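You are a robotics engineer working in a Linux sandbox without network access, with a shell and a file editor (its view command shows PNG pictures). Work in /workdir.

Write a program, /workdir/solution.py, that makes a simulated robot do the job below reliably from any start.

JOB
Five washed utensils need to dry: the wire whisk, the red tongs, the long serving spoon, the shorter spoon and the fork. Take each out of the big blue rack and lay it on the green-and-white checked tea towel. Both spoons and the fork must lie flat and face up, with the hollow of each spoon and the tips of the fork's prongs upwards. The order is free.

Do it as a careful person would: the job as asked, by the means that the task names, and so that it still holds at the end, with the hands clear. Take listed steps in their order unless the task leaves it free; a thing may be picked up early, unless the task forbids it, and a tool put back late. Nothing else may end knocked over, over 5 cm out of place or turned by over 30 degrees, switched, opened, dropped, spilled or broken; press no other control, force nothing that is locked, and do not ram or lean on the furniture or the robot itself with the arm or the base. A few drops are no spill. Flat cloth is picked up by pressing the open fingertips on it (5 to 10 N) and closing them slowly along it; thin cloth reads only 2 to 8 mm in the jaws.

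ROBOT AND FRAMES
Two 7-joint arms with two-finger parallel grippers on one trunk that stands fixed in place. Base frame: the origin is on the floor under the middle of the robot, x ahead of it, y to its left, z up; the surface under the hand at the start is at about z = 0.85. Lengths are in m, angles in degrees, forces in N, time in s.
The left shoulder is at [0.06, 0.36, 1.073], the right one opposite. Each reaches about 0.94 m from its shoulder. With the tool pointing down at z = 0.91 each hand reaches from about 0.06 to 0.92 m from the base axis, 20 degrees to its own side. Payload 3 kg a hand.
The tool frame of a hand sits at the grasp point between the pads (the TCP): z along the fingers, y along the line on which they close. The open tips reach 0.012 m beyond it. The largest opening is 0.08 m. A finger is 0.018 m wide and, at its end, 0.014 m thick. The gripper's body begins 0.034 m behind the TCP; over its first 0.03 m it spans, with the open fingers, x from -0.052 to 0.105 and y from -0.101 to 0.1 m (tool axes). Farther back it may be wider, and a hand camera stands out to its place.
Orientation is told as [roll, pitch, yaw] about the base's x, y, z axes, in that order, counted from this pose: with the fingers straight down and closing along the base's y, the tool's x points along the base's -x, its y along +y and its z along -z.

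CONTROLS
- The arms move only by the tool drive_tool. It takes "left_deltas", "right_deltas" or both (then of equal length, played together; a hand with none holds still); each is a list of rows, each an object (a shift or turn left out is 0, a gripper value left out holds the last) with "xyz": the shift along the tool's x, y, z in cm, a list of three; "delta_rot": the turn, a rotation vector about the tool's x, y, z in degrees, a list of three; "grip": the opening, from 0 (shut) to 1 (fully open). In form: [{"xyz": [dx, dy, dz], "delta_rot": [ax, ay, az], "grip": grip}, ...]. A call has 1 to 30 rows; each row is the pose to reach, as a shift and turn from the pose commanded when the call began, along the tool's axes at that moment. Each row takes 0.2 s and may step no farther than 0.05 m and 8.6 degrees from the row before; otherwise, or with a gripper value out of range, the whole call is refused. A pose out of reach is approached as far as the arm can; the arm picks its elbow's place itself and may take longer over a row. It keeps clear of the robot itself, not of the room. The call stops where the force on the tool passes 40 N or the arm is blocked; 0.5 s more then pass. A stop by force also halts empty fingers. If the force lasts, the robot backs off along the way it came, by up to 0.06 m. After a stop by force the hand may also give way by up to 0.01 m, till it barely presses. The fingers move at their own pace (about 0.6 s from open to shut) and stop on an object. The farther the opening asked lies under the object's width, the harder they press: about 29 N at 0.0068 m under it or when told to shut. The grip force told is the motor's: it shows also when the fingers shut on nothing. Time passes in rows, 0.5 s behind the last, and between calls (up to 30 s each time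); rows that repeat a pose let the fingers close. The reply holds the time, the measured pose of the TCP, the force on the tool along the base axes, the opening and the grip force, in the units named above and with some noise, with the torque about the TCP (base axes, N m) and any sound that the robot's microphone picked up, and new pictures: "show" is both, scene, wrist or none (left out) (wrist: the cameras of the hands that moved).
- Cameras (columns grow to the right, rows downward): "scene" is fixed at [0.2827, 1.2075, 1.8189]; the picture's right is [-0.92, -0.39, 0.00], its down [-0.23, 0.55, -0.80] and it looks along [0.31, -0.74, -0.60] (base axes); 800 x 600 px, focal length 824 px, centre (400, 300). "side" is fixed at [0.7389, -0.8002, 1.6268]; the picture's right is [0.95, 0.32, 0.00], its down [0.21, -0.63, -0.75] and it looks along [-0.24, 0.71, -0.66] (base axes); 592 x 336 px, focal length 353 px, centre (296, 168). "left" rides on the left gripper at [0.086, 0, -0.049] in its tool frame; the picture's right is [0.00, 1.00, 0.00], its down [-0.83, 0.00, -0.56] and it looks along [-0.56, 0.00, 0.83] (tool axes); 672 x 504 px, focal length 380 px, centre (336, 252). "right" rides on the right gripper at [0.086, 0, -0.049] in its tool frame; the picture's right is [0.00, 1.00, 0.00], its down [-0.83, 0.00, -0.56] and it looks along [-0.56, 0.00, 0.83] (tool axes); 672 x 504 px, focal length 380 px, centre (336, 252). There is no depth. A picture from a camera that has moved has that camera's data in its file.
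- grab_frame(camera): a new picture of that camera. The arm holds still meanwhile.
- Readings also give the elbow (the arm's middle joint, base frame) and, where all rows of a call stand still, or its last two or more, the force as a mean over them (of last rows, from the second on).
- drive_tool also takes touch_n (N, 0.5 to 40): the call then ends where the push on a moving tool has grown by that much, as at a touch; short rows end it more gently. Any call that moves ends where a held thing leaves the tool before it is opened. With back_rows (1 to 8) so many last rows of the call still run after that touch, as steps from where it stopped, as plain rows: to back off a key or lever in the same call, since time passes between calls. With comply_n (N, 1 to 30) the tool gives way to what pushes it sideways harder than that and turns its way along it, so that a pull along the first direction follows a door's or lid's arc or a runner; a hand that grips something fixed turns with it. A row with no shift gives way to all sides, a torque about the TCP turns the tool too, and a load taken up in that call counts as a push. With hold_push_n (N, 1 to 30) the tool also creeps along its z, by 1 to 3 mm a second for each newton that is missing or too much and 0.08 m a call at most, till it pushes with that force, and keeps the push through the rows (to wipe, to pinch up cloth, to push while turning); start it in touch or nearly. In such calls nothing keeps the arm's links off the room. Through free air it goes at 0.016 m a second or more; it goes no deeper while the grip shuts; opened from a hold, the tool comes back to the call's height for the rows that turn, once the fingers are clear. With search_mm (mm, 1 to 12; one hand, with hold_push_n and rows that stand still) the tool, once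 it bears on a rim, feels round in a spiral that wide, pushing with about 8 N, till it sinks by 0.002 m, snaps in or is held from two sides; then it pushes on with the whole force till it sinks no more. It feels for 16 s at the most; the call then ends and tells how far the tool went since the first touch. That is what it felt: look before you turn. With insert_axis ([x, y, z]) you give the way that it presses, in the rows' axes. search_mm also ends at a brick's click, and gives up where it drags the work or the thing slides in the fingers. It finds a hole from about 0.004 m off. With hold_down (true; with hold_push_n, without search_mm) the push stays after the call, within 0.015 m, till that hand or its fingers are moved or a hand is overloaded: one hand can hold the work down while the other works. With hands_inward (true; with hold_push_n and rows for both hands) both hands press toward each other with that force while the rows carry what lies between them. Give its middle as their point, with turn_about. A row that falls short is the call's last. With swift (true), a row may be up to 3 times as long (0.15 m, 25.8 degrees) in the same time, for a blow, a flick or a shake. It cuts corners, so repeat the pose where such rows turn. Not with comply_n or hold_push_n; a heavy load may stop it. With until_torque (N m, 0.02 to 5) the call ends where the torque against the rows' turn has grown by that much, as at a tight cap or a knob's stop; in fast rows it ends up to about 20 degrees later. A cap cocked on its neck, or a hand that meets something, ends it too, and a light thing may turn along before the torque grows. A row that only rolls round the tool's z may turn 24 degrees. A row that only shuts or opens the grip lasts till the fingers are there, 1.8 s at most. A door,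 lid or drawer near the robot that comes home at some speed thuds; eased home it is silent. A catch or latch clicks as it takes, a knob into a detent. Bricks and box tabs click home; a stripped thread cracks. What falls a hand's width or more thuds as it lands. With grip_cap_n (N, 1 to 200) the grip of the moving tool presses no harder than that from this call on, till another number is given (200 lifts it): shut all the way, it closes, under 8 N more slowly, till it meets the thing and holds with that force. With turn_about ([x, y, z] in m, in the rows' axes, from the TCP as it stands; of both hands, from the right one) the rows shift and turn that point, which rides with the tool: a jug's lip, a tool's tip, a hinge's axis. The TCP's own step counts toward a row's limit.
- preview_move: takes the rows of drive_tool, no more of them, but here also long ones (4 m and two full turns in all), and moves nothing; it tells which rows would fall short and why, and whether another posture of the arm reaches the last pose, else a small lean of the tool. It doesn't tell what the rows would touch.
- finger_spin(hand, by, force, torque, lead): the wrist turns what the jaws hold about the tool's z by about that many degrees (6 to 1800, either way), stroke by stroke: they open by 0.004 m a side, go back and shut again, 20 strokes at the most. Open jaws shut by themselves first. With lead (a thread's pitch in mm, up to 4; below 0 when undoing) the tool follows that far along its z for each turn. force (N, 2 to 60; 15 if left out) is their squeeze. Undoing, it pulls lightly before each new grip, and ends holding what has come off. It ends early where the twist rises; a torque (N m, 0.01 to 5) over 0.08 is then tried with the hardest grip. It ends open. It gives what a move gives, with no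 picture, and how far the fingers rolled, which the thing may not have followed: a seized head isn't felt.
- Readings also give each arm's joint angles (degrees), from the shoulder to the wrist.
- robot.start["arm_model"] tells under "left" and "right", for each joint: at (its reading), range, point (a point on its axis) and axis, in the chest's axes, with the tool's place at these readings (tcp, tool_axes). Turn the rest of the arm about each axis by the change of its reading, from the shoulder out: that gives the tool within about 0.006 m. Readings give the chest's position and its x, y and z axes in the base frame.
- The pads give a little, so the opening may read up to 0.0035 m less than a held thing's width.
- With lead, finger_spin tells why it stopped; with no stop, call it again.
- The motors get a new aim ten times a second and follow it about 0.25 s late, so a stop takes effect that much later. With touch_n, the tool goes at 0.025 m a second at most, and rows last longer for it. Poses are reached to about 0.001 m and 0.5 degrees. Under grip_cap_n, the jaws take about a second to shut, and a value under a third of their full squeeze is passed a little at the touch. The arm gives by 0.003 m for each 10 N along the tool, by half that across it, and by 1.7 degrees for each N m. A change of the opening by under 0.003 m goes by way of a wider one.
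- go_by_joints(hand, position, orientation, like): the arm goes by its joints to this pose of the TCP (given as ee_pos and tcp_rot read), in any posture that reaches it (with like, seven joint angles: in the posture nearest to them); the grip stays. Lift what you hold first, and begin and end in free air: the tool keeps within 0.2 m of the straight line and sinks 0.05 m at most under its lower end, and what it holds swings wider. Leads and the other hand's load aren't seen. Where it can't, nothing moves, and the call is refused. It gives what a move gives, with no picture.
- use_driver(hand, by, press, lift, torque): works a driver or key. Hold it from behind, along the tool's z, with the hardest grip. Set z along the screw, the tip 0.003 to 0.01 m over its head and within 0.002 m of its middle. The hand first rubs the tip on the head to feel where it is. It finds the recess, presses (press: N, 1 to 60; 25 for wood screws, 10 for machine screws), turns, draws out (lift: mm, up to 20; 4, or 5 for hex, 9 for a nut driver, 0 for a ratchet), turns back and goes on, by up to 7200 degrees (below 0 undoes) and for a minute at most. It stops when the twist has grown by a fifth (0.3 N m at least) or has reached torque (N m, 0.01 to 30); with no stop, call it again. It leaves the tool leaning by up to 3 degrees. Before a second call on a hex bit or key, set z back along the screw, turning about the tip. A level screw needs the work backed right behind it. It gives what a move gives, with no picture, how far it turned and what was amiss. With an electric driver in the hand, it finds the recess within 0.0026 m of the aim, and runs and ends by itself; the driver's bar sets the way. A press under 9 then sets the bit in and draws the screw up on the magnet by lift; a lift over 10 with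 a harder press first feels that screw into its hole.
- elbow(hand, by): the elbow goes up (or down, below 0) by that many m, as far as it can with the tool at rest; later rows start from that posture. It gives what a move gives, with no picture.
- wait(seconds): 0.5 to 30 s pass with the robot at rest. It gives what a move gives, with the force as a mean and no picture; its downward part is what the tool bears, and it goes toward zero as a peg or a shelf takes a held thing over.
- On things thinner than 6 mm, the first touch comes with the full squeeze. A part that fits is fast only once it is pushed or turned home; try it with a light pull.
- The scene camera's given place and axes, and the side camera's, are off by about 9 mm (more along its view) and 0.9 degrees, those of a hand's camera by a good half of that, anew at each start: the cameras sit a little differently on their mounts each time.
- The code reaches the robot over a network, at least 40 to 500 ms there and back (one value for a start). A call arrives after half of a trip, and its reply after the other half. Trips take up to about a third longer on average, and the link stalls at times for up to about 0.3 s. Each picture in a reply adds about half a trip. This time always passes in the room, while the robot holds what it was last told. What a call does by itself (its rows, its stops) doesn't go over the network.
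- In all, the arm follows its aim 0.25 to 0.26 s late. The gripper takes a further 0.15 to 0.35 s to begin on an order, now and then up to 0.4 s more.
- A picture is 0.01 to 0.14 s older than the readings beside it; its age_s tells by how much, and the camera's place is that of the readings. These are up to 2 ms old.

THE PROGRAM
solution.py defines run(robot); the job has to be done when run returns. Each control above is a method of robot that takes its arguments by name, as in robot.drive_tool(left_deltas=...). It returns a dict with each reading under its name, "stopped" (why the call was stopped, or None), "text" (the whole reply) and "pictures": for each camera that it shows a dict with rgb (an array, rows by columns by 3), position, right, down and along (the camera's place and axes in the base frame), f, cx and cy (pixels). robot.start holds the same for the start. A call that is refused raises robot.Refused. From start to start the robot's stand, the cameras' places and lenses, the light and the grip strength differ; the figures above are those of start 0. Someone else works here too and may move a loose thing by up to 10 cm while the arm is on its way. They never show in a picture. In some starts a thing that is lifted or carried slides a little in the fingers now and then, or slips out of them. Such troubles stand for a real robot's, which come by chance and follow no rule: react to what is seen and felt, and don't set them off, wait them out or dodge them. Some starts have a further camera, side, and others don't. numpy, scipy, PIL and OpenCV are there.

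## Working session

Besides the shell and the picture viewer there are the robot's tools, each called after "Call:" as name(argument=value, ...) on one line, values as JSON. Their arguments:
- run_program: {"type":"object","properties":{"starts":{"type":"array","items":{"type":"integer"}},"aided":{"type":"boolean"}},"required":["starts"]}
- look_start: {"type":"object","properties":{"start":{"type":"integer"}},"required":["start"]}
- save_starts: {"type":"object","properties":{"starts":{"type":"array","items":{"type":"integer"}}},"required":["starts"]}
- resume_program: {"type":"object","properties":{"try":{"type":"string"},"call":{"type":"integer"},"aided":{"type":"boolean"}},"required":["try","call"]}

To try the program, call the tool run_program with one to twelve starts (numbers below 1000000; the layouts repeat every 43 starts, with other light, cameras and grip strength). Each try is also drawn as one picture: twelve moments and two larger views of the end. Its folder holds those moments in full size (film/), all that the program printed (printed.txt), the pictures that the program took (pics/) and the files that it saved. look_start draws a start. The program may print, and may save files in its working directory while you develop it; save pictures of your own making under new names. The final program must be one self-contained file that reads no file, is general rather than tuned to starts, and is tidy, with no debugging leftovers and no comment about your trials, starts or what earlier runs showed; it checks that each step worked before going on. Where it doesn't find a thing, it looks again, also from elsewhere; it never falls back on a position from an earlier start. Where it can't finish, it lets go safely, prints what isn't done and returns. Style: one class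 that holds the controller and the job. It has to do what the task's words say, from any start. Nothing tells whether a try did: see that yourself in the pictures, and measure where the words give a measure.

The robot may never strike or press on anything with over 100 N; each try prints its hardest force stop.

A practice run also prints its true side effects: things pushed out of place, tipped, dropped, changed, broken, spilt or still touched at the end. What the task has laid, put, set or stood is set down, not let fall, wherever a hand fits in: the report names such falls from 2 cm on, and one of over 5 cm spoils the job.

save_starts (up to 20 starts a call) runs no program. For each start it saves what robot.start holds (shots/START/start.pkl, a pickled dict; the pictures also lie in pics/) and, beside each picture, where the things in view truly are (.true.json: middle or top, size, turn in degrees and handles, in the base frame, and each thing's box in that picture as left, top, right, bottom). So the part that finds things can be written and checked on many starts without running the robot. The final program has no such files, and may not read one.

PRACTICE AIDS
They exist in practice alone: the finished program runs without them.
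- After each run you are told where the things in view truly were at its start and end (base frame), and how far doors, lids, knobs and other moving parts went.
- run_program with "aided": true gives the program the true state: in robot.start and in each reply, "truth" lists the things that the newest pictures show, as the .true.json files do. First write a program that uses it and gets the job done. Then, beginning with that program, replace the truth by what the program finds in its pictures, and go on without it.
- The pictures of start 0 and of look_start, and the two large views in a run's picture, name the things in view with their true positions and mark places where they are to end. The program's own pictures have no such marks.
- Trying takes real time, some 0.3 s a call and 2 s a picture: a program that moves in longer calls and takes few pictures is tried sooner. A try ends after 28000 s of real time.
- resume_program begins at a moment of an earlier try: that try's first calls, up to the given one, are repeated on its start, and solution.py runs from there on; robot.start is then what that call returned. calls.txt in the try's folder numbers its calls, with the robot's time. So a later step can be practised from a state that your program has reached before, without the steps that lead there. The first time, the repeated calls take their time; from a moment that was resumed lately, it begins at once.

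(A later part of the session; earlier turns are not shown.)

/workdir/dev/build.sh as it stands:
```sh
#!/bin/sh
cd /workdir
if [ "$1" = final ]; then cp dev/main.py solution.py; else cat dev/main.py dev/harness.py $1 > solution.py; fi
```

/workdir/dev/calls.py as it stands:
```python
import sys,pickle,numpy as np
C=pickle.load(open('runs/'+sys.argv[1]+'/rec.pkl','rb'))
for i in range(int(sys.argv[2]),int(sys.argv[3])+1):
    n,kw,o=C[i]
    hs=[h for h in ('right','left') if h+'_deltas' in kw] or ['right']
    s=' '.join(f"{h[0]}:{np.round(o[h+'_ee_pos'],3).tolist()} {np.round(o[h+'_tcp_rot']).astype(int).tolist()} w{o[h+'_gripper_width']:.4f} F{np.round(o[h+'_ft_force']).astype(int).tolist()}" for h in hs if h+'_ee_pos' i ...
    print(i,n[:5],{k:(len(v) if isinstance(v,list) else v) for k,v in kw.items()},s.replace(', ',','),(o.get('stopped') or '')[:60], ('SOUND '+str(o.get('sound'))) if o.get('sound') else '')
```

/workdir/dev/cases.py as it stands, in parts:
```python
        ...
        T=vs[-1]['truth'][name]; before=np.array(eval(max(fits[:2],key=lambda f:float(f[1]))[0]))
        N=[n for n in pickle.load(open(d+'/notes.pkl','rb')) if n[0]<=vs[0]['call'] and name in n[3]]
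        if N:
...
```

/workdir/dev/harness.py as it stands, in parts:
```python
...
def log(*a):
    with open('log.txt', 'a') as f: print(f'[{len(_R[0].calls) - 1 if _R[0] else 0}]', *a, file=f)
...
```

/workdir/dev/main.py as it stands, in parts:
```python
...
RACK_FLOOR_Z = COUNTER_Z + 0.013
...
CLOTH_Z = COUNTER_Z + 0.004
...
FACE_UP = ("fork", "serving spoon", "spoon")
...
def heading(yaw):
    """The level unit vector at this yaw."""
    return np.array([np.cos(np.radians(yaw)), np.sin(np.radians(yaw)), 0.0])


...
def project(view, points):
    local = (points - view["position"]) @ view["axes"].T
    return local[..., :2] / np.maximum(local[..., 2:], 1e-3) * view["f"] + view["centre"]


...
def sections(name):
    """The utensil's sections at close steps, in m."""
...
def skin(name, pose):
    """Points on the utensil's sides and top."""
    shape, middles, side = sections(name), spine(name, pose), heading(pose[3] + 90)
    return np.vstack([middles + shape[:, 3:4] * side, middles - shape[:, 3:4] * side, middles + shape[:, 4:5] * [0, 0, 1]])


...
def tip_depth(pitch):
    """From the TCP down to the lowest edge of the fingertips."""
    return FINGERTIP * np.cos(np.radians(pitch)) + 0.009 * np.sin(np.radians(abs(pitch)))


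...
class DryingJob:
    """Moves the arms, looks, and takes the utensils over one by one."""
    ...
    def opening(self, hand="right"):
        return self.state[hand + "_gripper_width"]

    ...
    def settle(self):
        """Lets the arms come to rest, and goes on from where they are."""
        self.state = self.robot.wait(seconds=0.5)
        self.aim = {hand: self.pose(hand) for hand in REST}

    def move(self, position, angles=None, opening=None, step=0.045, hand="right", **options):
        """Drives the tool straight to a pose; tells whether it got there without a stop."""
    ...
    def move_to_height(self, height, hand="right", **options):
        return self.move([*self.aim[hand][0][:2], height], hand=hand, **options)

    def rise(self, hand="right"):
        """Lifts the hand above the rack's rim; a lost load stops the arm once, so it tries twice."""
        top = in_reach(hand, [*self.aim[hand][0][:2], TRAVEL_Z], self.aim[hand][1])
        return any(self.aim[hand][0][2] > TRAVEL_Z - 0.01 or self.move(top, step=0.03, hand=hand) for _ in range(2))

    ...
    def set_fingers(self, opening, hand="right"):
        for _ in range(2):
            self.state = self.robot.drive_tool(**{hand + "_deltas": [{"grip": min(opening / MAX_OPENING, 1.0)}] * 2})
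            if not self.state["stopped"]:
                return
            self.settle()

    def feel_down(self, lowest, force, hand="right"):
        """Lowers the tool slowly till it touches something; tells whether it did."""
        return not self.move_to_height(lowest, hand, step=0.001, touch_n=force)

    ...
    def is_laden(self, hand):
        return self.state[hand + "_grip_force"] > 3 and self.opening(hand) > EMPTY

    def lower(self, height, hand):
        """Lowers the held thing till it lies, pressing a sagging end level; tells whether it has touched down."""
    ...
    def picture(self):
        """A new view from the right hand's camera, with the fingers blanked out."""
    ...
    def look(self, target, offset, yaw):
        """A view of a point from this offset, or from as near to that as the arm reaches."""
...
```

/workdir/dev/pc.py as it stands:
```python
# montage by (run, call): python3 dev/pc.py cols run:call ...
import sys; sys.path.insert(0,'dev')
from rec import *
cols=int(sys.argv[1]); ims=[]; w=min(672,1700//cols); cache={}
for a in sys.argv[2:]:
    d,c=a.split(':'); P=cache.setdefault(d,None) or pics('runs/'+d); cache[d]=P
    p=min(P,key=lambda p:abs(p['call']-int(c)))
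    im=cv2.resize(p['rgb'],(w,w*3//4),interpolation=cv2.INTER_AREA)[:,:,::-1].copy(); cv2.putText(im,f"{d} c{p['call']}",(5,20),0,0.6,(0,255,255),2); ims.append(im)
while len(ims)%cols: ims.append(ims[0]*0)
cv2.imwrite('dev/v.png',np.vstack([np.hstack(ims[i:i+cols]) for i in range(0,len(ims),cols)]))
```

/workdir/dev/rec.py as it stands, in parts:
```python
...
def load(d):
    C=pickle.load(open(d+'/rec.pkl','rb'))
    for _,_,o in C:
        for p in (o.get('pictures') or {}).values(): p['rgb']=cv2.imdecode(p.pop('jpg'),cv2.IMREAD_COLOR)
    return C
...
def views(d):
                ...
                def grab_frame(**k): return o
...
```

```bash
cd /workdir; awk -F'[][]' '$2>=243 && $2<=366' runs/023_start3/log.txt | grep -v "choose_spot\|search" | cut -c1-170 | grep -v "fit .*0\.[0-5][0-9]*) true"| head -60; python3 dev/calls.py 023_start3 286 298 | cut -c1-150; python3 dev/pc.py 3 023_start3:277 023_start3:281 023_start3:285 023_start3:289 023_start35:393 023_start35:514
```

```text
[250]   SHORT row 7 (row 7: the arm is stretched; short by 0.005 m and 8.0 degrees)
[253]   fit spoon ([0.4774,0.3478,0.8472,185.2,4.9,-0.9] 0.696) true [0.475, 0.347, 0.862] -174.0 178
[253]   fit spoon ([0.477,0.3481,0.8694,184.6,3.2,184.9] 0.8206) true [0.475, 0.347, 0.862] -174.0 178
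[253]   fit spoon ([0.4709,0.3463,0.8714,185.7,27.1,9.7] 0.6055) true [0.475, 0.347, 0.862] -174.0 178
[253]   fit spoon ([0.477,0.348,0.8698,184.6,2.8,184.] 0.8176) true [0.475, 0.347, 0.862] -174.0 178
[253]   fit spoon ([0.4763,0.3489,0.8702,185.1,4.4,186.6] 0.8274) true [0.475, 0.347, 0.862] -174.0 178
[253] inspect (spoon) -> None waiting 1.2s
[253] choose_nudge (spoon) -> ([0.463,0.328,0.868] [270.,0.,0.] 0.015 False) z=1.0238 w=0.0802 0.7s
[259]   TRUTH spoon [0.475, 0.347, 0.862] -174.0 -> [0.473, 0.354, 0.861] -163.0 tilt 178
[259]   SHORT row 4 (row 4: joint 7 at its end; short by 0.004 m and 0.0 degrees)
[260] nudge (spoon 0.015 False) -> None z=0.8677 w=0.0000 0.0s
[278]   SHORT row 3 (row 3: the arm is stretched; short by 0.001 m and 4.0 degrees)
[282]   SHORT row 1 (row 1: the arm is stretched; short by 0.004 m and 3.0 degrees)
[285]   fit spoon ([0.4734,0.3544,0.8467,197.9,7.9,-0.] 0.858) true [0.472, 0.354, 0.862] -163.0 177
[285]   fit spoon ([0.4736,0.3541,0.8659,197.9,0.5,176.9] 0.8342) true [0.472, 0.354, 0.862] -163.0 177
[285]   fit spoon ([0.4745,0.352,0.8608,199.1,0.8,10.6] 0.7168) true [0.472, 0.354, 0.862] -163.0 177
[285]   fit spoon ([0.4734,0.3543,0.8538,197.6,12.7,-1.3] 0.865) true [0.472, 0.354, 0.862] -163.0 177
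[285]   fit spoon ([0.4774,0.3572,0.8788,196.8,-10.,188.1] 0.7163) true [0.472, 0.354, 0.862] -163.0 177
[285]   fit spoon ([0.4689,0.3525,0.8666,197.6,8.8,178.3] 0.8704) true [0.472, 0.354, 0.862] -163.0 177
[285] inspect (spoon) -> None waiting 1.1s
[289]   fit spoon ([0.4728,0.355,0.8538,196.2,12.7,-1.3] 0.6665) true [0.472, 0.354, 0.862] -163.0 177
[289]   fit spoon ([0.4728,0.3551,0.8538,196.2,12.7,-1.3] 0.6663) true [0.472, 0.354, 0.862] -163.0 177
[292]   STOP the force on the tool changed by as  [0.4699, 0.3557, 0.8678] [0.0, 0.1, 1.0] 0.0308
[296]   TRUTH spoon [0.474, 0.357, 0.863] -164.0 -> [0.476, 0.365, 0.862] -154.0 tilt 177
[296]   STOP the held thing left the tool; the co [0.4704, 0.3554, 0.8774] [-0.2, 0.3, 0.4] 0.0
[297] pick (spoon -1) -> None z=0.8775 w=0.0000 0.3s
[314]   SHORT row 3 (row 3: the arm is stretched; short by 0.002 m and 5.0 degrees)
[318]   SHORT row 1 (row 1: the arm is stretched; short by 0.005 m and 3.0 degrees)
[321]   fit spoon ([0.4788,0.3655,0.8483,207.5,7.3,5.1] 0.7195) true [0.476, 0.365, 0.862] -154.0 177
[321]   fit spoon ([0.4776,0.3649,0.867,207.2,4.6,174.3] 0.7218) true [0.476, 0.365, 0.862] -154.0 177
[321]   fit spoon ([0.4802,0.3643,0.8591,208.3,5.3,10.1] 0.6905) true [0.476, 0.365, 0.862] -154.0 177
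[321]   fit spoon ([0.4772,0.3646,0.8548,206.9,15.,4.2] 0.7302) true [0.476, 0.365, 0.862] -154.0 177
[321]   fit spoon ([0.4795,0.3657,0.8764,207.2,-6.,174.7] 0.6667) true [0.476, 0.365, 0.862] -154.0 177
[321]   fit spoon ([0.4734,0.3612,0.8743,206.9,13.4,169.1] 0.7395) true [0.476, 0.365, 0.862] -154.0 177
[321] inspect (spoon) -> None waiting 1.3s
[325]   fit spoon ([0.475,0.3643,0.8548,205.8,15.,4.2] 0.7029) true [0.476, 0.365, 0.862] -154.0 177
[325]   fit spoon ([0.4751,0.3643,0.8548,205.9,15.,4.2] 0.7011) true [0.476, 0.365, 0.862] -154.0 177
[328]   STOP the force on the tool changed by as  [0.472, 0.3621, 0.868] [-0.1, -0.7, 1.9] 0.0307
[331]   TRUTH spoon [0.476, 0.365, 0.862] -154.0 -> [0.478, 0.362, 0.861] -158.0 tilt 177
[331] pick (spoon -1) -> None z=0.8705 w=0.0000 0.4s
[348]   SHORT row 3 (row 3: the arm is stretched; short by 0.003 m and 6.0 degrees)
[352]   SHORT row 1 (row 1: the arm is stretched; short by 0.005 m and 3.0 degrees)
[355]   fit spoon ([0.4797,0.3633,0.8483,202.9,8.6,0.2] 0.771) true [0.477, 0.362, 0.862] -158.0 177
[355]   fit spoon ([0.4756,0.3617,0.8678,202.8,-3.4,178.6] 0.7119) true [0.477, 0.362, 0.862] -158.0 177
[355]   fit spoon ([0.4785,0.3601,0.8558,204.5,-12.2,9.] 0.6245) true [0.477, 0.362, 0.862] -158.0 177
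[355]   fit spoon ([0.4779,0.3622,0.858,202.4,16.6,-0.4] 0.7633) true [0.477, 0.362, 0.862] -158.0 177
[355]   fit spoon ([0.4783,0.3624,0.8672,203.2,-13.3,177.2] 0.708) true [0.477, 0.362, 0.862] -158.0 177
[355]   fit spoon ([0.4749,0.36,0.8728,202.7,12.3,173.6] 0.7948) true [0.477, 0.362, 0.862] -158.0 177
[355] inspect (spoon) -> None waiting 1.2s
[359]   fit spoon ([0.4777,0.3628,0.8483,200.9,8.6,0.2] 0.6553) true [0.477, 0.362, 0.862] -158.0 177
[359]   fit spoon ([0.4777,0.3629,0.8483,200.9,8.6,0.2] 0.6544) true [0.477, 0.362, 0.862] -158.0 177
[362]   STOP the force on the tool changed by as  [0.4653, 0.3586, 0.868] [-0.5, -0.6, 1.2] 0.03
[365] pick (spoon -1) -> None z=0.8698 w=0.0001 0.3s
286 drive {'right_deltas': 5} r:[0.463,0.339,1.019] [0,15,-162] w0.0798 F[0,0,0]  
287 drive {'right_deltas': 5} r:[0.471,0.352,0.938] [0,15,-163] w0.0798 F[0,0,-1]  
288 wait {'seconds': 0.5} r:[0.471,0.352,0.938] [0,15,-163] w0.0798 F[0,-1,1]  
289 grab_ {'camera': 'right'}   
290 drive {'right_deltas': 4} r:[0.47,0.355,0.929] [0,15,-164] w0.0309 F[1,0,0]  
291 drive {'right_deltas': 11, 'touch_n': 4} r:[0.471,0.354,0.874] [0,15,-164] w0.0309 F[0,0,0]  
292 drive {'right_deltas': 12, 'touch_n': 2.5} r:[0.47,0.356,0.868] [0,15,-164] w0.0308 F[0,0,1] stopped in row 11 (right hand): the force on the tool
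293 wait {'seconds': 0.5} r:[0.47,0.356,0.868] [0,15,-164] w0.0308 F[1,-1,1]  
294 drive {'right_deltas': 1} r:[0.47,0.356,0.87] [0,15,-164] w0.0309 F[0,0,0]  
295 drive {'right_deltas': 2} r:[0.47,0.356,0.87] [0,15,-164] w0.0062 F[0,0,0]  
296 drive {'right_deltas': 4} r:[0.47,0.355,0.877] [0,15,-164] w0.0000 F[0,0,0] stopped in row 3 (right hand): the held thing left the tool; 
297 wait {'seconds': 0.5} r:[0.47,0.356,0.878] [0,15,-164] w0.0000 F[0,0,0]  
298 drive {'right_deltas': 5} r:[0.463,0.342,1.019] [0,15,-164] w0.0000 F[1,1,0]  
```

View /workdir/dev/v.png

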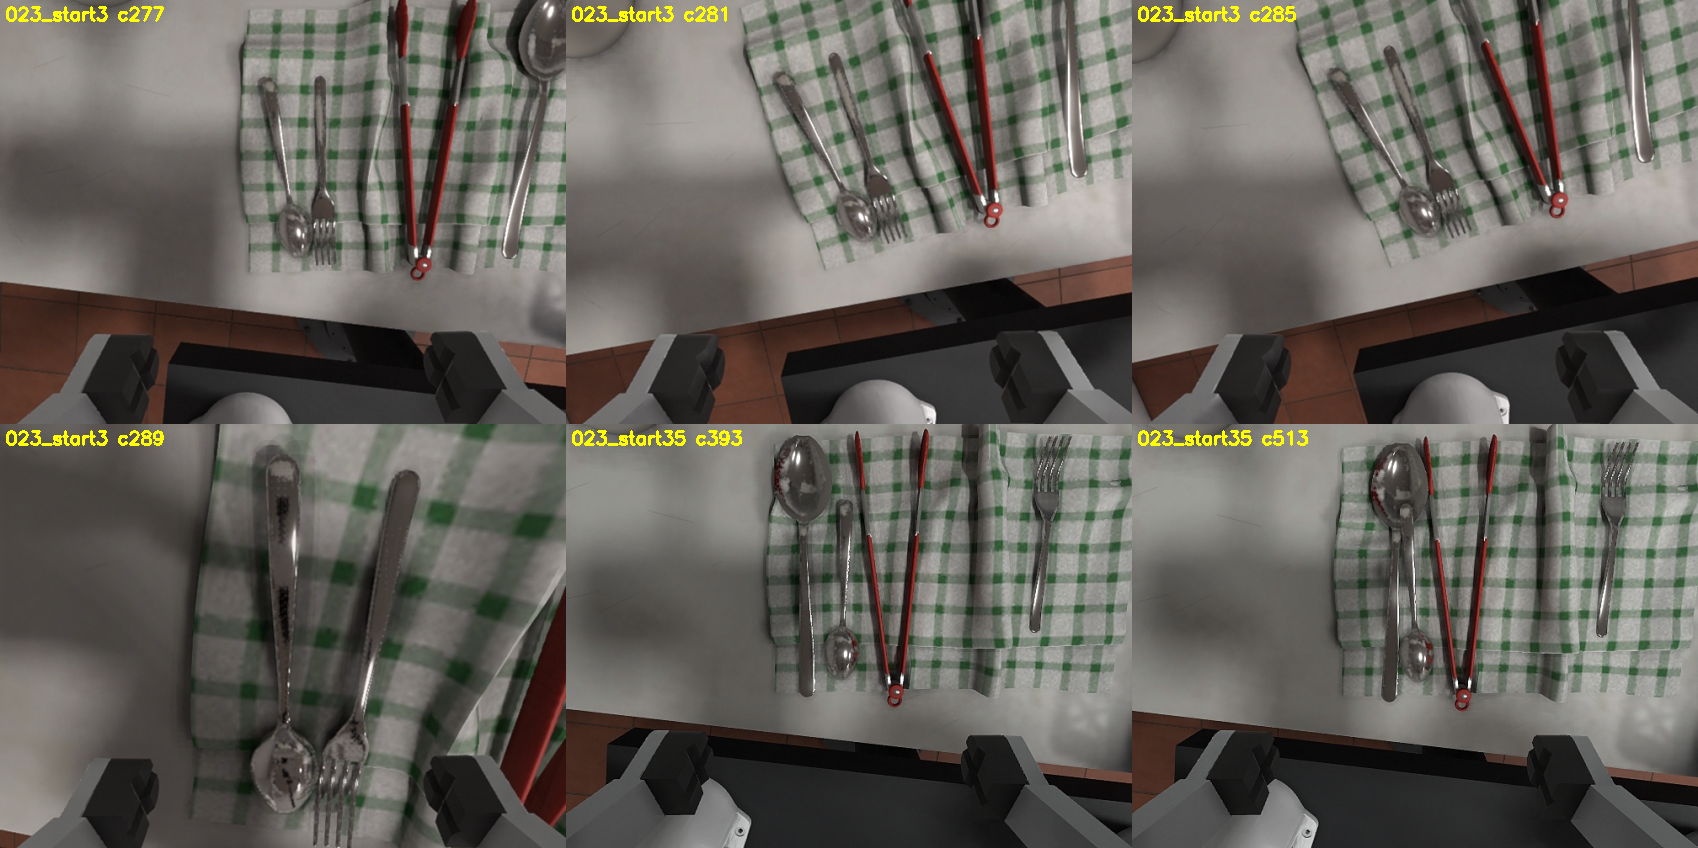

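```bash
cd /workdir; awk -F'[][]' '$2>=224 && $2<=272' runs/023_start18/log.txt | grep -v "choose_spot" | cut -c1-190 | head -40; python3 dev/calls.py 023_start18 228 238 | cut -c1-150;  awk -F'[][]' '$2>=415 && $2<=465' runs/023_start22/log.txt | grep -v "choose_spot\|search\|fit " | cut -c1-190 | head -20; python3 dev/pc.py 3 023_start18:253 023_start18:256 023_start18:259 023_start22:457 023_start22:460 023_start22:464
```

```text
[224]   TRUTH serving spoon [0.539, -0.281, 0.886] -91.0 -> [0.539, -0.261, 0.967] -91.0 tilt 53
[224] pick (serving spoon -1) -> (-0.045 -1) z=1.0191 w=0.0140 0.6s
[224] DROP serving spoon by hand
[225]   TRUTH serving spoon [0.539, -0.261, 0.967] -91.0 -> [0.539, -0.23, 1.083] -79.0 tilt 88
[226]   TRUTH serving spoon [0.539, -0.23, 1.083] -79.0 -> [0.532, -0.097, 1.084] 16.0 tilt 73
[227]   TRUTH serving spoon [0.532, -0.097, 1.084] 16.0 -> [0.514, 0.066, 1.147] 90.0 tilt 92
[231]   TRUTH serving spoon [0.513, 0.065, 1.148] 90.0 -> [0.507, 0.044, 0.909] 97.0 tilt 160
[231]   STOP the held thing left the tool; the co [0.5202, -0.0004, 1.1505] [-0.2, -0.5, 0.2] 0.0
[238] turn_over (serving spoon -1) -> False z=1.1499 w=0.0000 0.0s
[244] search serving spoon:0.49 whisk:0.97 spoon:0.97 | {serving spoon:[0.3328,-0.4162,0.8653,271.7,0.4,0.] whisk:[0.6812,-0.2788,0.8637,271.1,-1.3,0.] spoon:[0.4687,-0.2784,0.8615,269.9,0.4
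[250] search serving spoon:0.68 | {serving spoon:[0.7245,-0.0441,0.875,-1.3,-9.9,190.6]}
[259]   fit serving spoon ([0.7414,-0.0511,0.8443,-4.4,-0.2,-36.7] 0.2723) true [0.507, 0.044, 0.909] 97.0 160
[259]   fit serving spoon ([0.7329,-0.0507,0.8651,-2.7,-8.8,196.2] 0.3016) true [0.507, 0.044, 0.909] 97.0 160
[259]   fit serving spoon ([0.7224,-0.0356,0.8598,6.5,-23.9,51.] 0.2421) true [0.507, 0.044, 0.909] 97.0 160
[259]   fit serving spoon ([0.7254,-0.0421,0.8936,-0.,14.9,11.2] 0.2259) true [0.507, 0.044, 0.909] 97.0 160
[259]   fit serving spoon ([0.7238,-0.0401,0.8901,3.1,-36.8,158.8] 0.2186) true [0.507, 0.044, 0.909] 97.0 160
[259]   fit serving spoon ([0.7403,-0.0414,0.9066,-0.2,14.6,161.7] 0.2077) true [0.507, 0.044, 0.909] 97.0 160
[259] inspect (serving spoon) -> None LOST 1.7s
[261]   SHORT row 19 (row 19: joint 2, 4 at its end; short by 0.018 m and 7.0 deg
[270]   fit serving spoon ([0.3278,-0.4125,0.8628,271.9,-1.2,10.2] 0.3169) true [0.507, 0.044, 0.909] 97.0 160
[270]   fit serving spoon ([0.3248,-0.4089,0.8727,270.3,-1.3,177.9] 0.3387) true [0.507, 0.044, 0.909] 97.0 160
[270]   fit serving spoon ([0.3349,-0.3963,0.9011,276.7,-28.3,22.1] 0.2837) true [0.507, 0.044, 0.909] 97.0 160
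[270]   fit serving spoon ([0.3269,-0.4116,0.8823,270.1,32.1,3.] 0.297) true [0.507, 0.044, 0.909] 97.0 160
[270]   fit serving spoon ([0.3278,-0.3783,0.9081,272.7,-28.1,174.2] 0.2757) true [0.507, 0.044, 0.909] 97.0 160
[270]   fit serving spoon ([0.3307,-0.3948,0.9107,271.9,17.9,163.9] 0.2907) true [0.507, 0.044, 0.909] 97.0 160
[270] inspect (serving spoon) -> None LOST 1.6s
228 drive {'left_deltas': 13} l:[0.617,0.144,1.15] [-90,0,-15] w0.0000 F[0,1,0]  
229 wait {'seconds': 0.5} r:[0.521,0.0,1.149] [90,0,15] w0.0141 F[0,0,-1]  
230 drive {'right_deltas': 1} r:[0.52,-0.0,1.15] [90,0,15] w0.0141 F[-1,0,-2]  
231 drive {'left_deltas': 28, 'touch_n': 7} l:[0.582,0.012,1.15] [-90,0,-15] w0.0000 F[0,-1,1] stopped in row 28 (right hand): the held thing left the
232 wait {'seconds': 0.5} r:[0.52,-0.0,1.15] [90,0,15] w0.0000 F[0,0,0]  
233 drive {'left_deltas': 1} l:[0.584,0.022,1.15] [-90,0,-15] w0.0000 F[0,0,1]  
234 drive {'left_deltas': 2} l:[0.584,0.022,1.15] [-90,0,-15] w0.0399 F[0,0,0]  
235 drive {'left_deltas': 2} l:[0.584,0.022,1.15] [-90,0,-15] w0.0399 F[0,1,1]  
236 drive {'left_deltas': 6} l:[0.606,0.098,1.152] [-90,0,-15] w0.0399 F[-1,-1,0]  
237 drive {'left_deltas': 13} l:[0.353,0.552,1.249] [0,0,0] w0.0799 F[0,0,0]  
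238 drive {'right_deltas': 13} r:[0.406,-0.091,1.15] [0,0,0] w0.0000 F[0,0,0]  
[415] glance (fork) -> None done 0.1s
[415] choose_nudge (spoon) -> ([0.536,-0.293,0.888] [90.,-24.,0.] 0.035 True) z=1.1016 w=0.0794 0.8s
[420]   TRUTH spoon [0.61, -0.286, 0.872] -172.0 -> [0.608, -0.282, 0.882] -171.0 tilt 12
[420]   STOP the force on the tool changed by as  [0.5356, -0.2916, 0.8842] [-0.1, 0.4, 0.7] 0.0001
[422]   TRUTH spoon [0.608, -0.282, 0.882] -171.0 -> [0.608, -0.316, 0.884] -171.0 tilt 11
[423] nudge (spoon 0.035 True) -> None z=0.8841 w=0.0001 0.0s
[440] inspect (spoon) -> None waiting 1.4s
[440] choose_nudge (spoon) -> ([0.533,-0.3,0.883] [90.,-33.,0.] 0.055 False) z=1.0619 w=0.0800 1.2s
[446]   TRUTH spoon [0.608, -0.315, 0.882] -171.0 -> [0.611, -0.338, 0.882] -145.0 tilt 16
[447] nudge (spoon 0.055 False) -> None z=0.8821 w=0.0001 0.0s
[464] inspect (spoon) -> None waiting 1.4s
[464] choose_nudge (spoon) -> None z=1.0615 w=0.0801 1.5s
[464] Traceback (most recent call last):
[465] END clock 1194.2 cpu 277 {'tongs': 1, 'fork': 2, 'serving spoon': 2, 'whisk': 36, 'spoon': 16}
```

View /workdir/dev/v.png

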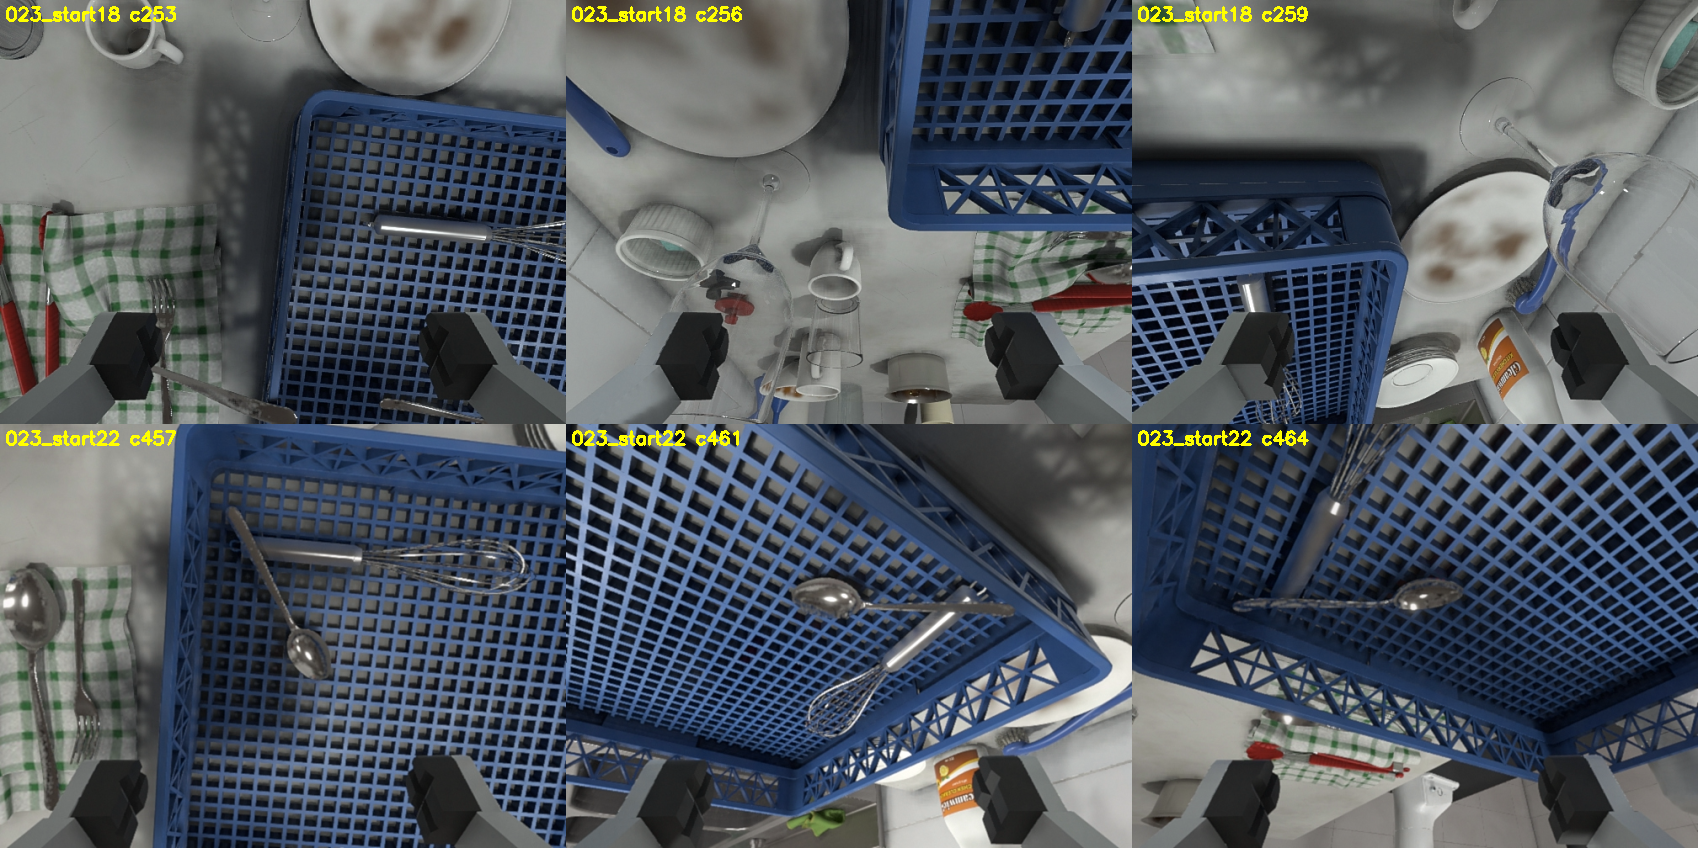

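```bash
cd /workdir
cat > dev/exp11.py <<'E'

# practice: where can a face-down utensil be gripped
def _run(robot):
    job = DryingJob(robot); job.settle(); job.rise()
    job.look(np.array([0.48, -0.1, 0.86]), np.array([0, 0, 0.5]), 0.0); job.state = robot.grab_frame(camera='scene'); job.settle()
    name = max(FACE_UP, key=lambda n: robot.truth.get(n, {}).get('tilt', 0)); t = robot.truth[name]; log('EXP', name, t['centre'], t['tilt'])
    ground = RACK_FLOOR_Z if t['centre'][1] < -0.2 else CLOTH_Z
    for along, pitch, lift in [(a, p, l) for a in ((-0.02, 0.0, 0.012) if name[0:2] == 'se' else (-0.03, -0.01)) for p, l in ((15, 0.0015), (15, 0.0005), (0, 0.0015), (0, 0.0005))]:
        t = robot.truth[name]
        if t['tilt'] < 150: log('EXP no longer face down'); break
        position = np.array([*t['centre'][:2], ground + tip_depth(pitch) + 0.001]) + along * heading(t['yaw']); angles = (t['yaw'], pitch, 0)
        job.move(position + [0, 0, 0.07], angles, 0.03, step=0.02); job.picture(); job.move(position + [0, 0, 0.005], angles, step=0.005, touch_n=4)
        touched = job.feel_down(position[2] - 0.006, 2.5); z = job.aim['right'][0][2]
        job.move_to_height(z + lift); job.set_fingers(0.0); w0 = job.opening(); f0 = job.state['right_ft_force']
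        job.move_to_height(z + 0.02, step=0.005); job.move_to_height(z + 0.1, step=0.03); job.move_to_height(z + 0.14); job.move_to_height(z + 0.1); job.settle(); u = robot.truth[name]; tw = robot.truth.get('checked tea towel', {})
        log('EXP', along, pitch, lift, 'touch', touched, round(z, 4), 'w', w0, job.opening(), 'F', f0, 'tilt', t['tilt'], u['tilt'], 'z', u['centre'][2], tw.get('centre'))
        if job.is_laden('right'):
            job.move_to_height(z + 0.006, step=0.005, touch_n=3); job.lower(z, 'right'); job.set_fingers(0.03); job.move_to_height(z + 0.03, step=0.008)
E
dev/build.sh dev/exp11.py
```

```text
(no output)
```

Call:
resume_program(try="022_start35", call=168, aided=true)

```text
start 35: the program ran to its end; ended at 704 s after 219 calls; force stops 0; side effects: serving spoon tipped; serving spoon was dropped, not set down; picture: runs/024_start35/film.png
truly, at the start (base frame, m): whisk middle [0.63, -0.43, 0.89], turned -90.0 degrees; checked tea towel middle [0.474, 0.05, 0.858]; tongs middle [0.575, -0.425, 0.878], turned -90.0 degrees; serving spoon middle [0.49, -0.43, 0.874], turned -90.0 degrees; spoon middle [0.42, -0.43, 0.872], turned -90.0 degrees; fork middle [0.35, -0.43, 0.874], turned -90.0 degrees; blue cup rack middle [0.49, -0.45, 0.901], turned -90.0 degrees; tumbler middle [0.79, 0.1, 0.896], turned -90.0 degrees; espresso cup middle [0.78, -0.05, 0.878], turned -110.0 degrees; mug middle [0.83, 0.252, 0.897], turned -90.0 degrees; milk pan middle [0.63, 0.49, 0.899], turned 90.0 degrees; wine glass middle [0.84, -0.16, 0.952], turned -90.0 degrees
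truly, at the end (base frame, m): whisk middle [0.63, -0.43, 0.89], turned -90.0 degrees; checked tea towel middle [0.474, 0.045, 0.856]; tongs middle [0.459, 0.131, 0.867], turned 8.0 degrees; serving spoon middle [0.472, -0.348, 0.873], turned -55.0 degrees; spoon middle [0.42, -0.43, 0.872], turned -90.0 degrees; fork middle [0.508, -0.039, 0.863], turned 6.0 degrees; blue cup rack middle [0.49, -0.45, 0.901], turned -90.0 degrees; right bench drawer middle [0.418, -0.433, 0.713], slid to 0.0 (shut 0.0, open 0.4); used side plate middle [0.86, -0.3, 0.86], turned -90.0 degrees; saucer middle [0.825, -0.575, 0.872], turned -78.0 degrees; saucer middle [0.825, -0.576, 0.879], turned -89.0 degrees; saucer middle [0.825, -0.575, 0.866], turned -93.0 degrees; saucer middle [0.825, -0.575, 0.86], turned -75.0 degrees; wine glass middle [0.84, -0.16, 0.952], turned -90.0 degrees; tea-stained mug middle [0.562, 0.61, 0.897], turned 85.0 degrees; espresso cup middle [0.78, -0.05, 0.878], turned -110.0 degrees
truly, parts that move: middle bench drawer slides from 0 (shut) to 400 (open) mm: 0 at the start, 0 to 0 on the way, 0 at the end; right bench drawer slides from 0 (shut) to 400 (open) mm: 0 at the start, 0 to 0 on the way, 0 at the end; spray bottle trigger turns from 0 (shut) to 20 (open) degrees: -0 at the start, -0 to -0 on the way, -0 at the end
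```

Call:
resume_program(try="023_start3", call=285, aided=true)

```text
start 3: the program ran to its end; ended at 1013 s after 147 calls; force stops 0; side effects: none; picture: runs/025_start3/film.png
truly, at the start (base frame, m): whisk middle [0.68, -0.28, 0.89], turned -90.0 degrees; checked tea towel middle [0.524, 0.2, 0.858]; tongs middle [0.625, -0.275, 0.878], turned -90.0 degrees; serving spoon middle [0.54, -0.28, 0.874], turned -90.0 degrees; spoon middle [0.47, -0.28, 0.872], turned -90.0 degrees; fork middle [0.4, -0.28, 0.874], turned -90.0 degrees; blue cup rack middle [0.54, -0.3, 0.901], turned -90.0 degrees; tumbler middle [0.84, 0.25, 0.896], turned -90.0 degrees; espresso cup middle [0.83, 0.1, 0.878], turned -110.0 degrees; mug middle [0.88, 0.402, 0.897], turned -90.0 degrees; wine glass middle [0.89, -0.01, 0.952], turned -90.0 degrees; milk pan middle [0.68, 0.64, 0.899], turned 90.0 degrees; middle bench drawer middle [0.468, 0.21, 0.713], slid to 0.0 (shut 0.0, open 0.4)
truly, at the end (base frame, m): whisk middle [0.702, -0.288, 0.888], turned -93.0 degrees; checked tea towel middle [0.523, 0.205, 0.855]; tongs middle [0.521, 0.23, 0.867], turned 7.0 degrees; serving spoon middle [0.543, 0.106, 0.862], turned 5.0 degrees; spoon middle [0.462, 0.342, 0.861], turned 150.0 degrees; fork middle [0.468, 0.337, 0.862], turned -179.0 degrees; middle bench drawer middle [0.468, 0.21, 0.713], slid to 0.0 (shut 0.0, open 0.4); milk pan middle [0.68, 0.64, 0.899], turned 90.0 degrees; tumbler middle [0.84, 0.25, 0.896], turned -90.0 degrees; mug middle [0.88, 0.402, 0.897], turned -90.0 degrees; espresso cup middle [0.83, 0.1, 0.878], turned -110.0 degrees; tea-stained mug middle [0.612, 0.76, 0.897], turned 85.0 degrees
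truly, parts that move: middle bench drawer slides from 0 (shut) to 400 (open) mm: 0 at the start, 0 to 0 on the way, 0 at the end; right bench drawer slides from 0 (shut) to 400 (open) mm: 0 at the start, 0 to 0 on the way, 0 at the end
```

```bash
cd /workdir; ls runs | tail -3; grep -h "EXP\|Error" runs/024*/log.txt runs/025*/log.txt
```

```text
023_start36
024_start35
025_start3
[6] EXP serving spoon [0.523, -0.403, 0.873] 179
[20] EXP -0.02 15 0.0015 touch True 0.8774 w 0.0115 0.0002 F [0.8, -1.3, -0.2] tilt 179 179 z 0.873 [0.474, 0.045, 0.856]
[33] EXP -0.02 15 0.0005 touch True 0.8772 w 0.0114 0.0117 F [0.8, 1.2, -0.2] tilt 179 142 z 0.953 [0.474, 0.045, 0.856]
[52] EXP -0.02 0 0.0015 touch True 0.8753 w 0.0115 0.0118 F [0.3, -0.8, -0.2] tilt 179 159 z 0.963 [0.474, 0.045, 0.856]
[71] EXP -0.02 0 0.0005 touch True 0.8753 w 0.0115 0.0115 F [0.7, -0.1, 0.1] tilt 179 175 z 0.972 [0.474, 0.045, 0.856]
[90] EXP 0.0 15 0.0015 touch True 0.8772 w 0.0097 0.0097 F [0.2, 0.2, 0.0] tilt 179 178 z 0.972 [0.474, 0.045, 0.856]
[109] EXP 0.0 15 0.0005 touch True 0.8773 w 0.0101 0.0096 F [0.7, 0.0, 0.3] tilt 179 178 z 0.972 [0.474, 0.045, 0.856]
[128] EXP 0.0 0 0.0015 touch True 0.8755 w 0.01 0.0098 F [-0.5, -0.2, -0.6] tilt 179 177 z 0.973 [0.474, 0.045, 0.856]
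[147] EXP 0.0 0 0.0005 touch True 0.8754 w 0.0101 0.0101 F [-0.3, 0.0, -0.4] tilt 179 179 z 0.974 [0.474, 0.045, 0.856]
[167] EXP 0.012 15 0.0015 touch True 0.8773 w 0.0077 0.0 F [0.2, -0.6, -0.3] tilt 179 179 z 0.873 [0.474, 0.045, 0.856]
[181] EXP 0.012 15 0.0005 touch True 0.8771 w 0.008 0.0 F [0.2, 0.6, 0.5] tilt 179 179 z 0.873 [0.474, 0.045, 0.856]
[194] EXP 0.012 0 0.0015 touch True 0.8753 w 0.0084 0.0084 F [0.2, -0.5, -0.9] tilt 179 177 z 0.972 [0.474, 0.045, 0.856]
[213] EXP 0.012 0 0.0005 touch True 0.8754 w 0.0087 0.0089 F [-0.5, 1.3, 0.4] tilt 179 155 z 0.973 [0.474, 0.045, 0.856]
[6] EXP spoon [0.472, 0.354, 0.862] 177
[22] EXP -0.03 15 0.0015 touch True 0.8681 w 0.009 0.0089 F [0.7, -0.1, -0.6] tilt 177 176 z 0.961 [0.523, 0.203, 0.855]
[42] EXP -0.03 15 0.0005 touch True 0.8683 w 0.0092 0.0093 F [-0.1, 0.3, 0.3] tilt 177 176 z 0.962 [0.523, 0.203, 0.855]
[66] EXP -0.03 0 0.0015 touch True 0.8674 w 0.0089 0.0088 F [0.1, -1.4, 0.2] tilt 175 177 z 0.96 [0.523, 0.203, 0.855]
[90] EXP -0.03 0 0.0005 touch True 0.8739 w 0.0091 0.009 F [-0.9, 0.4, -0.4] tilt 177 173 z 0.962 [0.523, 0.203, 0.855]
[109] EXP -0.01 15 0.0015 touch True 0.8755 w 0.0001 0.0001 F [0.4, -0.6, 0.4] tilt 176 174 z 0.862 [0.522, 0.204, 0.855]
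[123] EXP -0.01 15 0.0005 touch True 0.876 w 0.0 0.0 F [0.7, -0.1, 0.2] tilt 174 166 z 0.862 [0.522, 0.205, 0.855]
[141] EXP -0.01 0 0.0015 touch True 0.8657 w 0.0065 0.0065 F [0.9, 0.5, 0.7] tilt 166 76 z 0.964 [0.523, 0.205, 0.855]
[147] EXP no longer face down
```

```bash
cd /workdir; awk -F'[][]' '$2>=144 && $2<=168' runs/023_start22/log.txt | grep -v "choose_spot\|search\|fit fork" | cut -c1-190 | head -14;  awk -F'[][]' '$2>=226 && $2<=239' runs/023_start36/log.txt | grep -v "choose_spot\|search" | cut -c1-190; cat dev/exp6.py; python3 - <<'E'
import pickle
C=pickle.load(open('runs/023_start36/rec.pkl','rb'))
for i in list(range(104,132)):
    n,k,o=C[i]
    if 'left_deltas' in k or k.get('hand')=='left': print(i,n,o['left_ee_pos'],o['left_tcp_rot'],o['left_joint angles'],o['left_elbow'])
E
```

```text
[153] inspect (fork) -> None waiting 1.6s
[164]   fit serving spoon ([0.5519,-0.361,0.8678,226.2,4.1,12.5] 0.7262) true [0.55, -0.361, 0.879] -133.0 17
[164]   fit serving spoon ([0.5471,-0.3599,0.8894,224.8,-0.6,187.3] 0.4992) true [0.55, -0.361, 0.879] -133.0 17
[164]   fit serving spoon ([0.5566,-0.3479,0.9097,223.5,-10.,-8.3] 0.386) true [0.55, -0.361, 0.879] -133.0 17
[164]   fit serving spoon ([0.555,-0.3559,0.898,225.4,22.4,8.] 0.4628) true [0.55, -0.361, 0.879] -133.0 17
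[164]   fit serving spoon ([0.5562,-0.3554,0.9121,225.1,-27.5,170.5] 0.386) true [0.55, -0.361, 0.879] -133.0 17
[164]   fit serving spoon ([0.5438,-0.3609,0.9146,224.2,13.9,188.] 0.5229) true [0.55, -0.361, 0.879] -133.0 17
[164] inspect (serving spoon) -> None waiting 1.5s
[168]   fit serving spoon ([0.5522,-0.3607,0.8678,227.5,4.1,12.5] 0.4695) true [0.55, -0.361, 0.879] -133.0 17
[168]   fit serving spoon ([0.5639,-0.3487,0.8678,224.8,4.1,12.5] 0.5592) true [0.55, -0.361, 0.879] -133.0 17
[168] pick (serving spoon 1) -> None z=0.9618 w=0.0795 0.4s
[235]   fit serving spoon ([0.5355,-0.3208,0.8619,227.6,0.5,-12.4] 0.8445) true [0.538, -0.323, 0.874] -133.0 14
[235]   fit serving spoon ([0.537,-0.3241,0.8796,228.4,-6.,175.5] 0.5477) true [0.538, -0.323, 0.874] -133.0 14
[235]   fit serving spoon ([0.5458,-0.3188,0.9012,230.7,-18.1,10.] 0.4702) true [0.538, -0.323, 0.874] -133.0 14
[235]   fit serving spoon ([0.5399,-0.3169,0.887,227.9,16.9,-9.3] 0.5377) true [0.538, -0.323, 0.874] -133.0 14
[235]   fit serving spoon ([0.5404,-0.3136,0.9188,226.9,-25.2,197.2] 0.4673) true [0.538, -0.323, 0.874] -133.0 14
[235]   fit serving spoon ([0.5354,-0.3286,0.9108,228.5,11.7,173.3] 0.5554) true [0.538, -0.323, 0.874] -133.0 14
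[235] inspect (serving spoon) -> None waiting 1.7s
[239]   fit serving spoon ([0.5357,-0.3202,0.8619,225.8,0.5,-12.4] 0.4543) true [0.538, -0.323, 0.874] -133.0 14
[239]   fit serving spoon ([0.5435,-0.3106,0.8619,227.6,0.5,-12.4] 0.5175) true [0.538, -0.323, 0.874] -133.0 14
[239] pick (serving spoon 1) -> None z=0.9486 w=0.0798 0.4s

# practice: drop the spoons and the fork on purpose into the free part of the rack, and let the program recover
def _run(robot):
    LIMIT[0] = 1300
    job = DryingJob(robot); rng = np.random.default_rng(int(abs(robot.start['right_ee_pos'][0]) * 1e4))
    drops = {'fork': 2, 'serving spoon': 1, 'spoon': 1}; pick = job.pick
    def dropping(name, facing):
        hold = pick(name, facing)
        if hold and drops.get(name, 0) > 0 and not is_face_down(name, job.poses[name]):
            drops[name] -= 1
            p, a = job.aim['right']; roll = rng.choice([-1, 1]) * rng.uniform(85, 105)
            job.move([*p[:2], CARRY_Z]); spot = job.rack[0] + [0.04, 0, 0]
            job.travel([*spot[:2], CARRY_Z], (0, 0, 0)); job.move([*spot[:2], CARRY_Z], (0, 0, roll)); job.move([*spot[:2], 1.05])
            log('DROP', name, round(roll)); job.set_fingers(0.05); job.settle(); job.move([*spot[:2], CARRY_Z]); job.move(job.aim['right'][0], (0, 0, 0))
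            return None
        return hold
    job.pick = dropping
    job.run()
104 drive_tool [0.596, 0.1506, 1.1482] [-90.3, 0.0, -15.2] [30.9, 18.1, -35.9, 110.4, 87.5, 111.4, -37.4] [0.2251, 0.3193, 1.351]
107 drive_tool [0.5602, 0.0201, 1.1499] [-90.0, 0.4, -15.0] [39.7, 12.8, -27.8, 115.3, 93.3, 95.5, -36.3] [0.193, 0.2996, 1.3654]
108 drive_tool [0.5614, 0.0306, 1.1501] [-90.0, 0.4, -15.1] [38.9, 12.7, -28.1, 115.5, 92.6, 96.6, -36.4] [0.1942, 0.2994, 1.3665]
109 drive_tool [0.5613, 0.0309, 1.1505] [-90.0, 0.4, -14.6] [38.9, 12.3, -28.1, 115.9, 92.7, 96.0, -36.4] [0.1898, 0.3062, 1.3669]
110 drive_tool [0.5558, 0.0072, 1.1499] [-90.0, 0.4, -14.6] [40.3, 12.2, -26.6, 115.9, 94.2, 93.5, -36.4] [0.191, 0.2971, 1.3652]
111 drive_tool [0.5558, 0.0072, 1.1496] [-90.0, 0.4, -14.6] [40.3, 12.3, -26.5, 115.9, 94.2, 93.5, -36.4] [0.191, 0.2971, 1.3652]
115 drive_tool [0.4039, 0.0912, 1.1508] [0.3, 0.0, 0.2] [37.4, -22.0, 0.6, 129.8, 0.0, 72.4, 38.2] [0.0239, 0.3844, 1.3972]
116 drive_tool [0.433, 0.1628, 1.0207] [0.0, 15.2, -172.7] [54.7, -25.4, -25.3, 153.4, -30.7, 41.6, -120.5] [0.0476, 0.4372, 1.3898]
117 drive_tool [0.4323, 0.1648, 0.9395] [0.0, 15.2, -172.6] [52.9, -13.4, -26.9, 157.5, -34.7, 25.7, -116.3] [0.0865, 0.3831, 1.3986]
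119 drive_tool [0.4343, 0.1617, 0.8748] [-0.1, 15.1, -173.1] [51.4, 0.2, -27.0, 157.1, -38.9, 12.4, -111.2] [0.1369, 0.3253, 1.389]
120 drive_tool [0.4347, 0.1611, 0.8672] [-0.1, 15.0, -173.1] [51.3, 1.9, -26.9, 156.8, -39.3, 11.1, -110.6] [0.14, 0.319, 1.3847]
122 drive_tool [0.4347, 0.1613, 0.8681] [-0.1, 15.1, -173.1] [51.3, 1.7, -26.9, 156.8, -39.5, 11.3, -110.5] [0.1393, 0.3192, 1.3861]
123 drive_tool [0.4348, 0.1613, 0.8681] [-0.1, 15.1, -173.1] [51.3, 1.7, -26.9, 156.8, -39.5, 11.2, -110.5] [0.1393, 0.3192, 1.3861]
124 drive_tool [0.4348, 0.1612, 0.8931] [-0.1, 15.1, -173.1] [51.3, -3.6, -26.3, 157.3, -36.8, 16.1, -113.6] [0.1245, 0.3421, 1.3946]
125 drive_tool [0.4349, 0.1605, 1.0203] [-0.1, 15.1, -173.1] [52.8, -24.5, -23.3, 153.1, -29.1, 40.9, -121.9] [0.0475, 0.4289, 1.3895]
126 drive_tool [0.3914, 0.3621, 1.1407] [0.3, 7.2, 90.0] [93.7, -98.8, -45.4, 138.8, -54.5, 118.9, -208.8] [0.1383, 0.6757, 1.0823]
128 elbow [0.3913, 0.3622, 1.1407] [0.4, 7.0, 90.1] [93.7, -98.7, -45.4, 138.8, -54.5, 118.9, -208.6] [0.1378, 0.6752, 1.0815]
129 drive_tool [0.3912, 0.3633, 1.2504] [0.4, 7.1, 90.1] [99.0, -85.4, -36.8, 122.6, -45.5, 123.0, -208.6] [0.1552, 0.6591, 1.1639]
130 go_by_joints [0.3504, 0.5504, 1.2498] [0.0, -0.3, 0.1] [29.5, -53.4, -36.6, 125.1, -29.1, 100.4, -0.1] [-0.1008, 0.5087, 1.3146]
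```

```bash
cd /workdir; cat > dev/t32.py <<'E'
# overlay of the poses noted before a call on the picture of that call: run:call ...
import sys; sys.path.insert(0,'dev')
from cases import *
tiles=[]
for arg in sys.argv[1:]:
    run,call=arg.split(':'); call=int(call); V,info=views('runs/'+run); N=pickle.load(open('runs/'+run+'/notes.pkl','rb'))
    v=[v for v in V if v['call']<=call][-1]; poses=[n[3] for n in N if n[0]<=call and n[1]!='search'][-1]
    im=np.clip(np.exp(np.nan_to_num(v['colour']))-12,0,255).astype(np.uint8)[...,::-1].copy()
    for n,p in poses.items():
        for q in project(v,skin(n,p)[:2*len(sections(n))])[::2]: cv2.circle(im,tuple(int(x) for x in np.clip(q,-9999,9999)),1,(0,255,255),-1)
    cv2.putText(im,arg,(5,20),0,0.6,(0,255,255),2); tiles.append(im)
while len(tiles)%2: tiles.append(tiles[0]*0)
cv2.imwrite('dev/v.png',np.vstack([np.hstack(tiles[i:i+2]) for i in range(0,len(tiles),2)]))
E
python3 dev/t32.py 023_start22:168 023_start36:239
```

```text
(no output)
```

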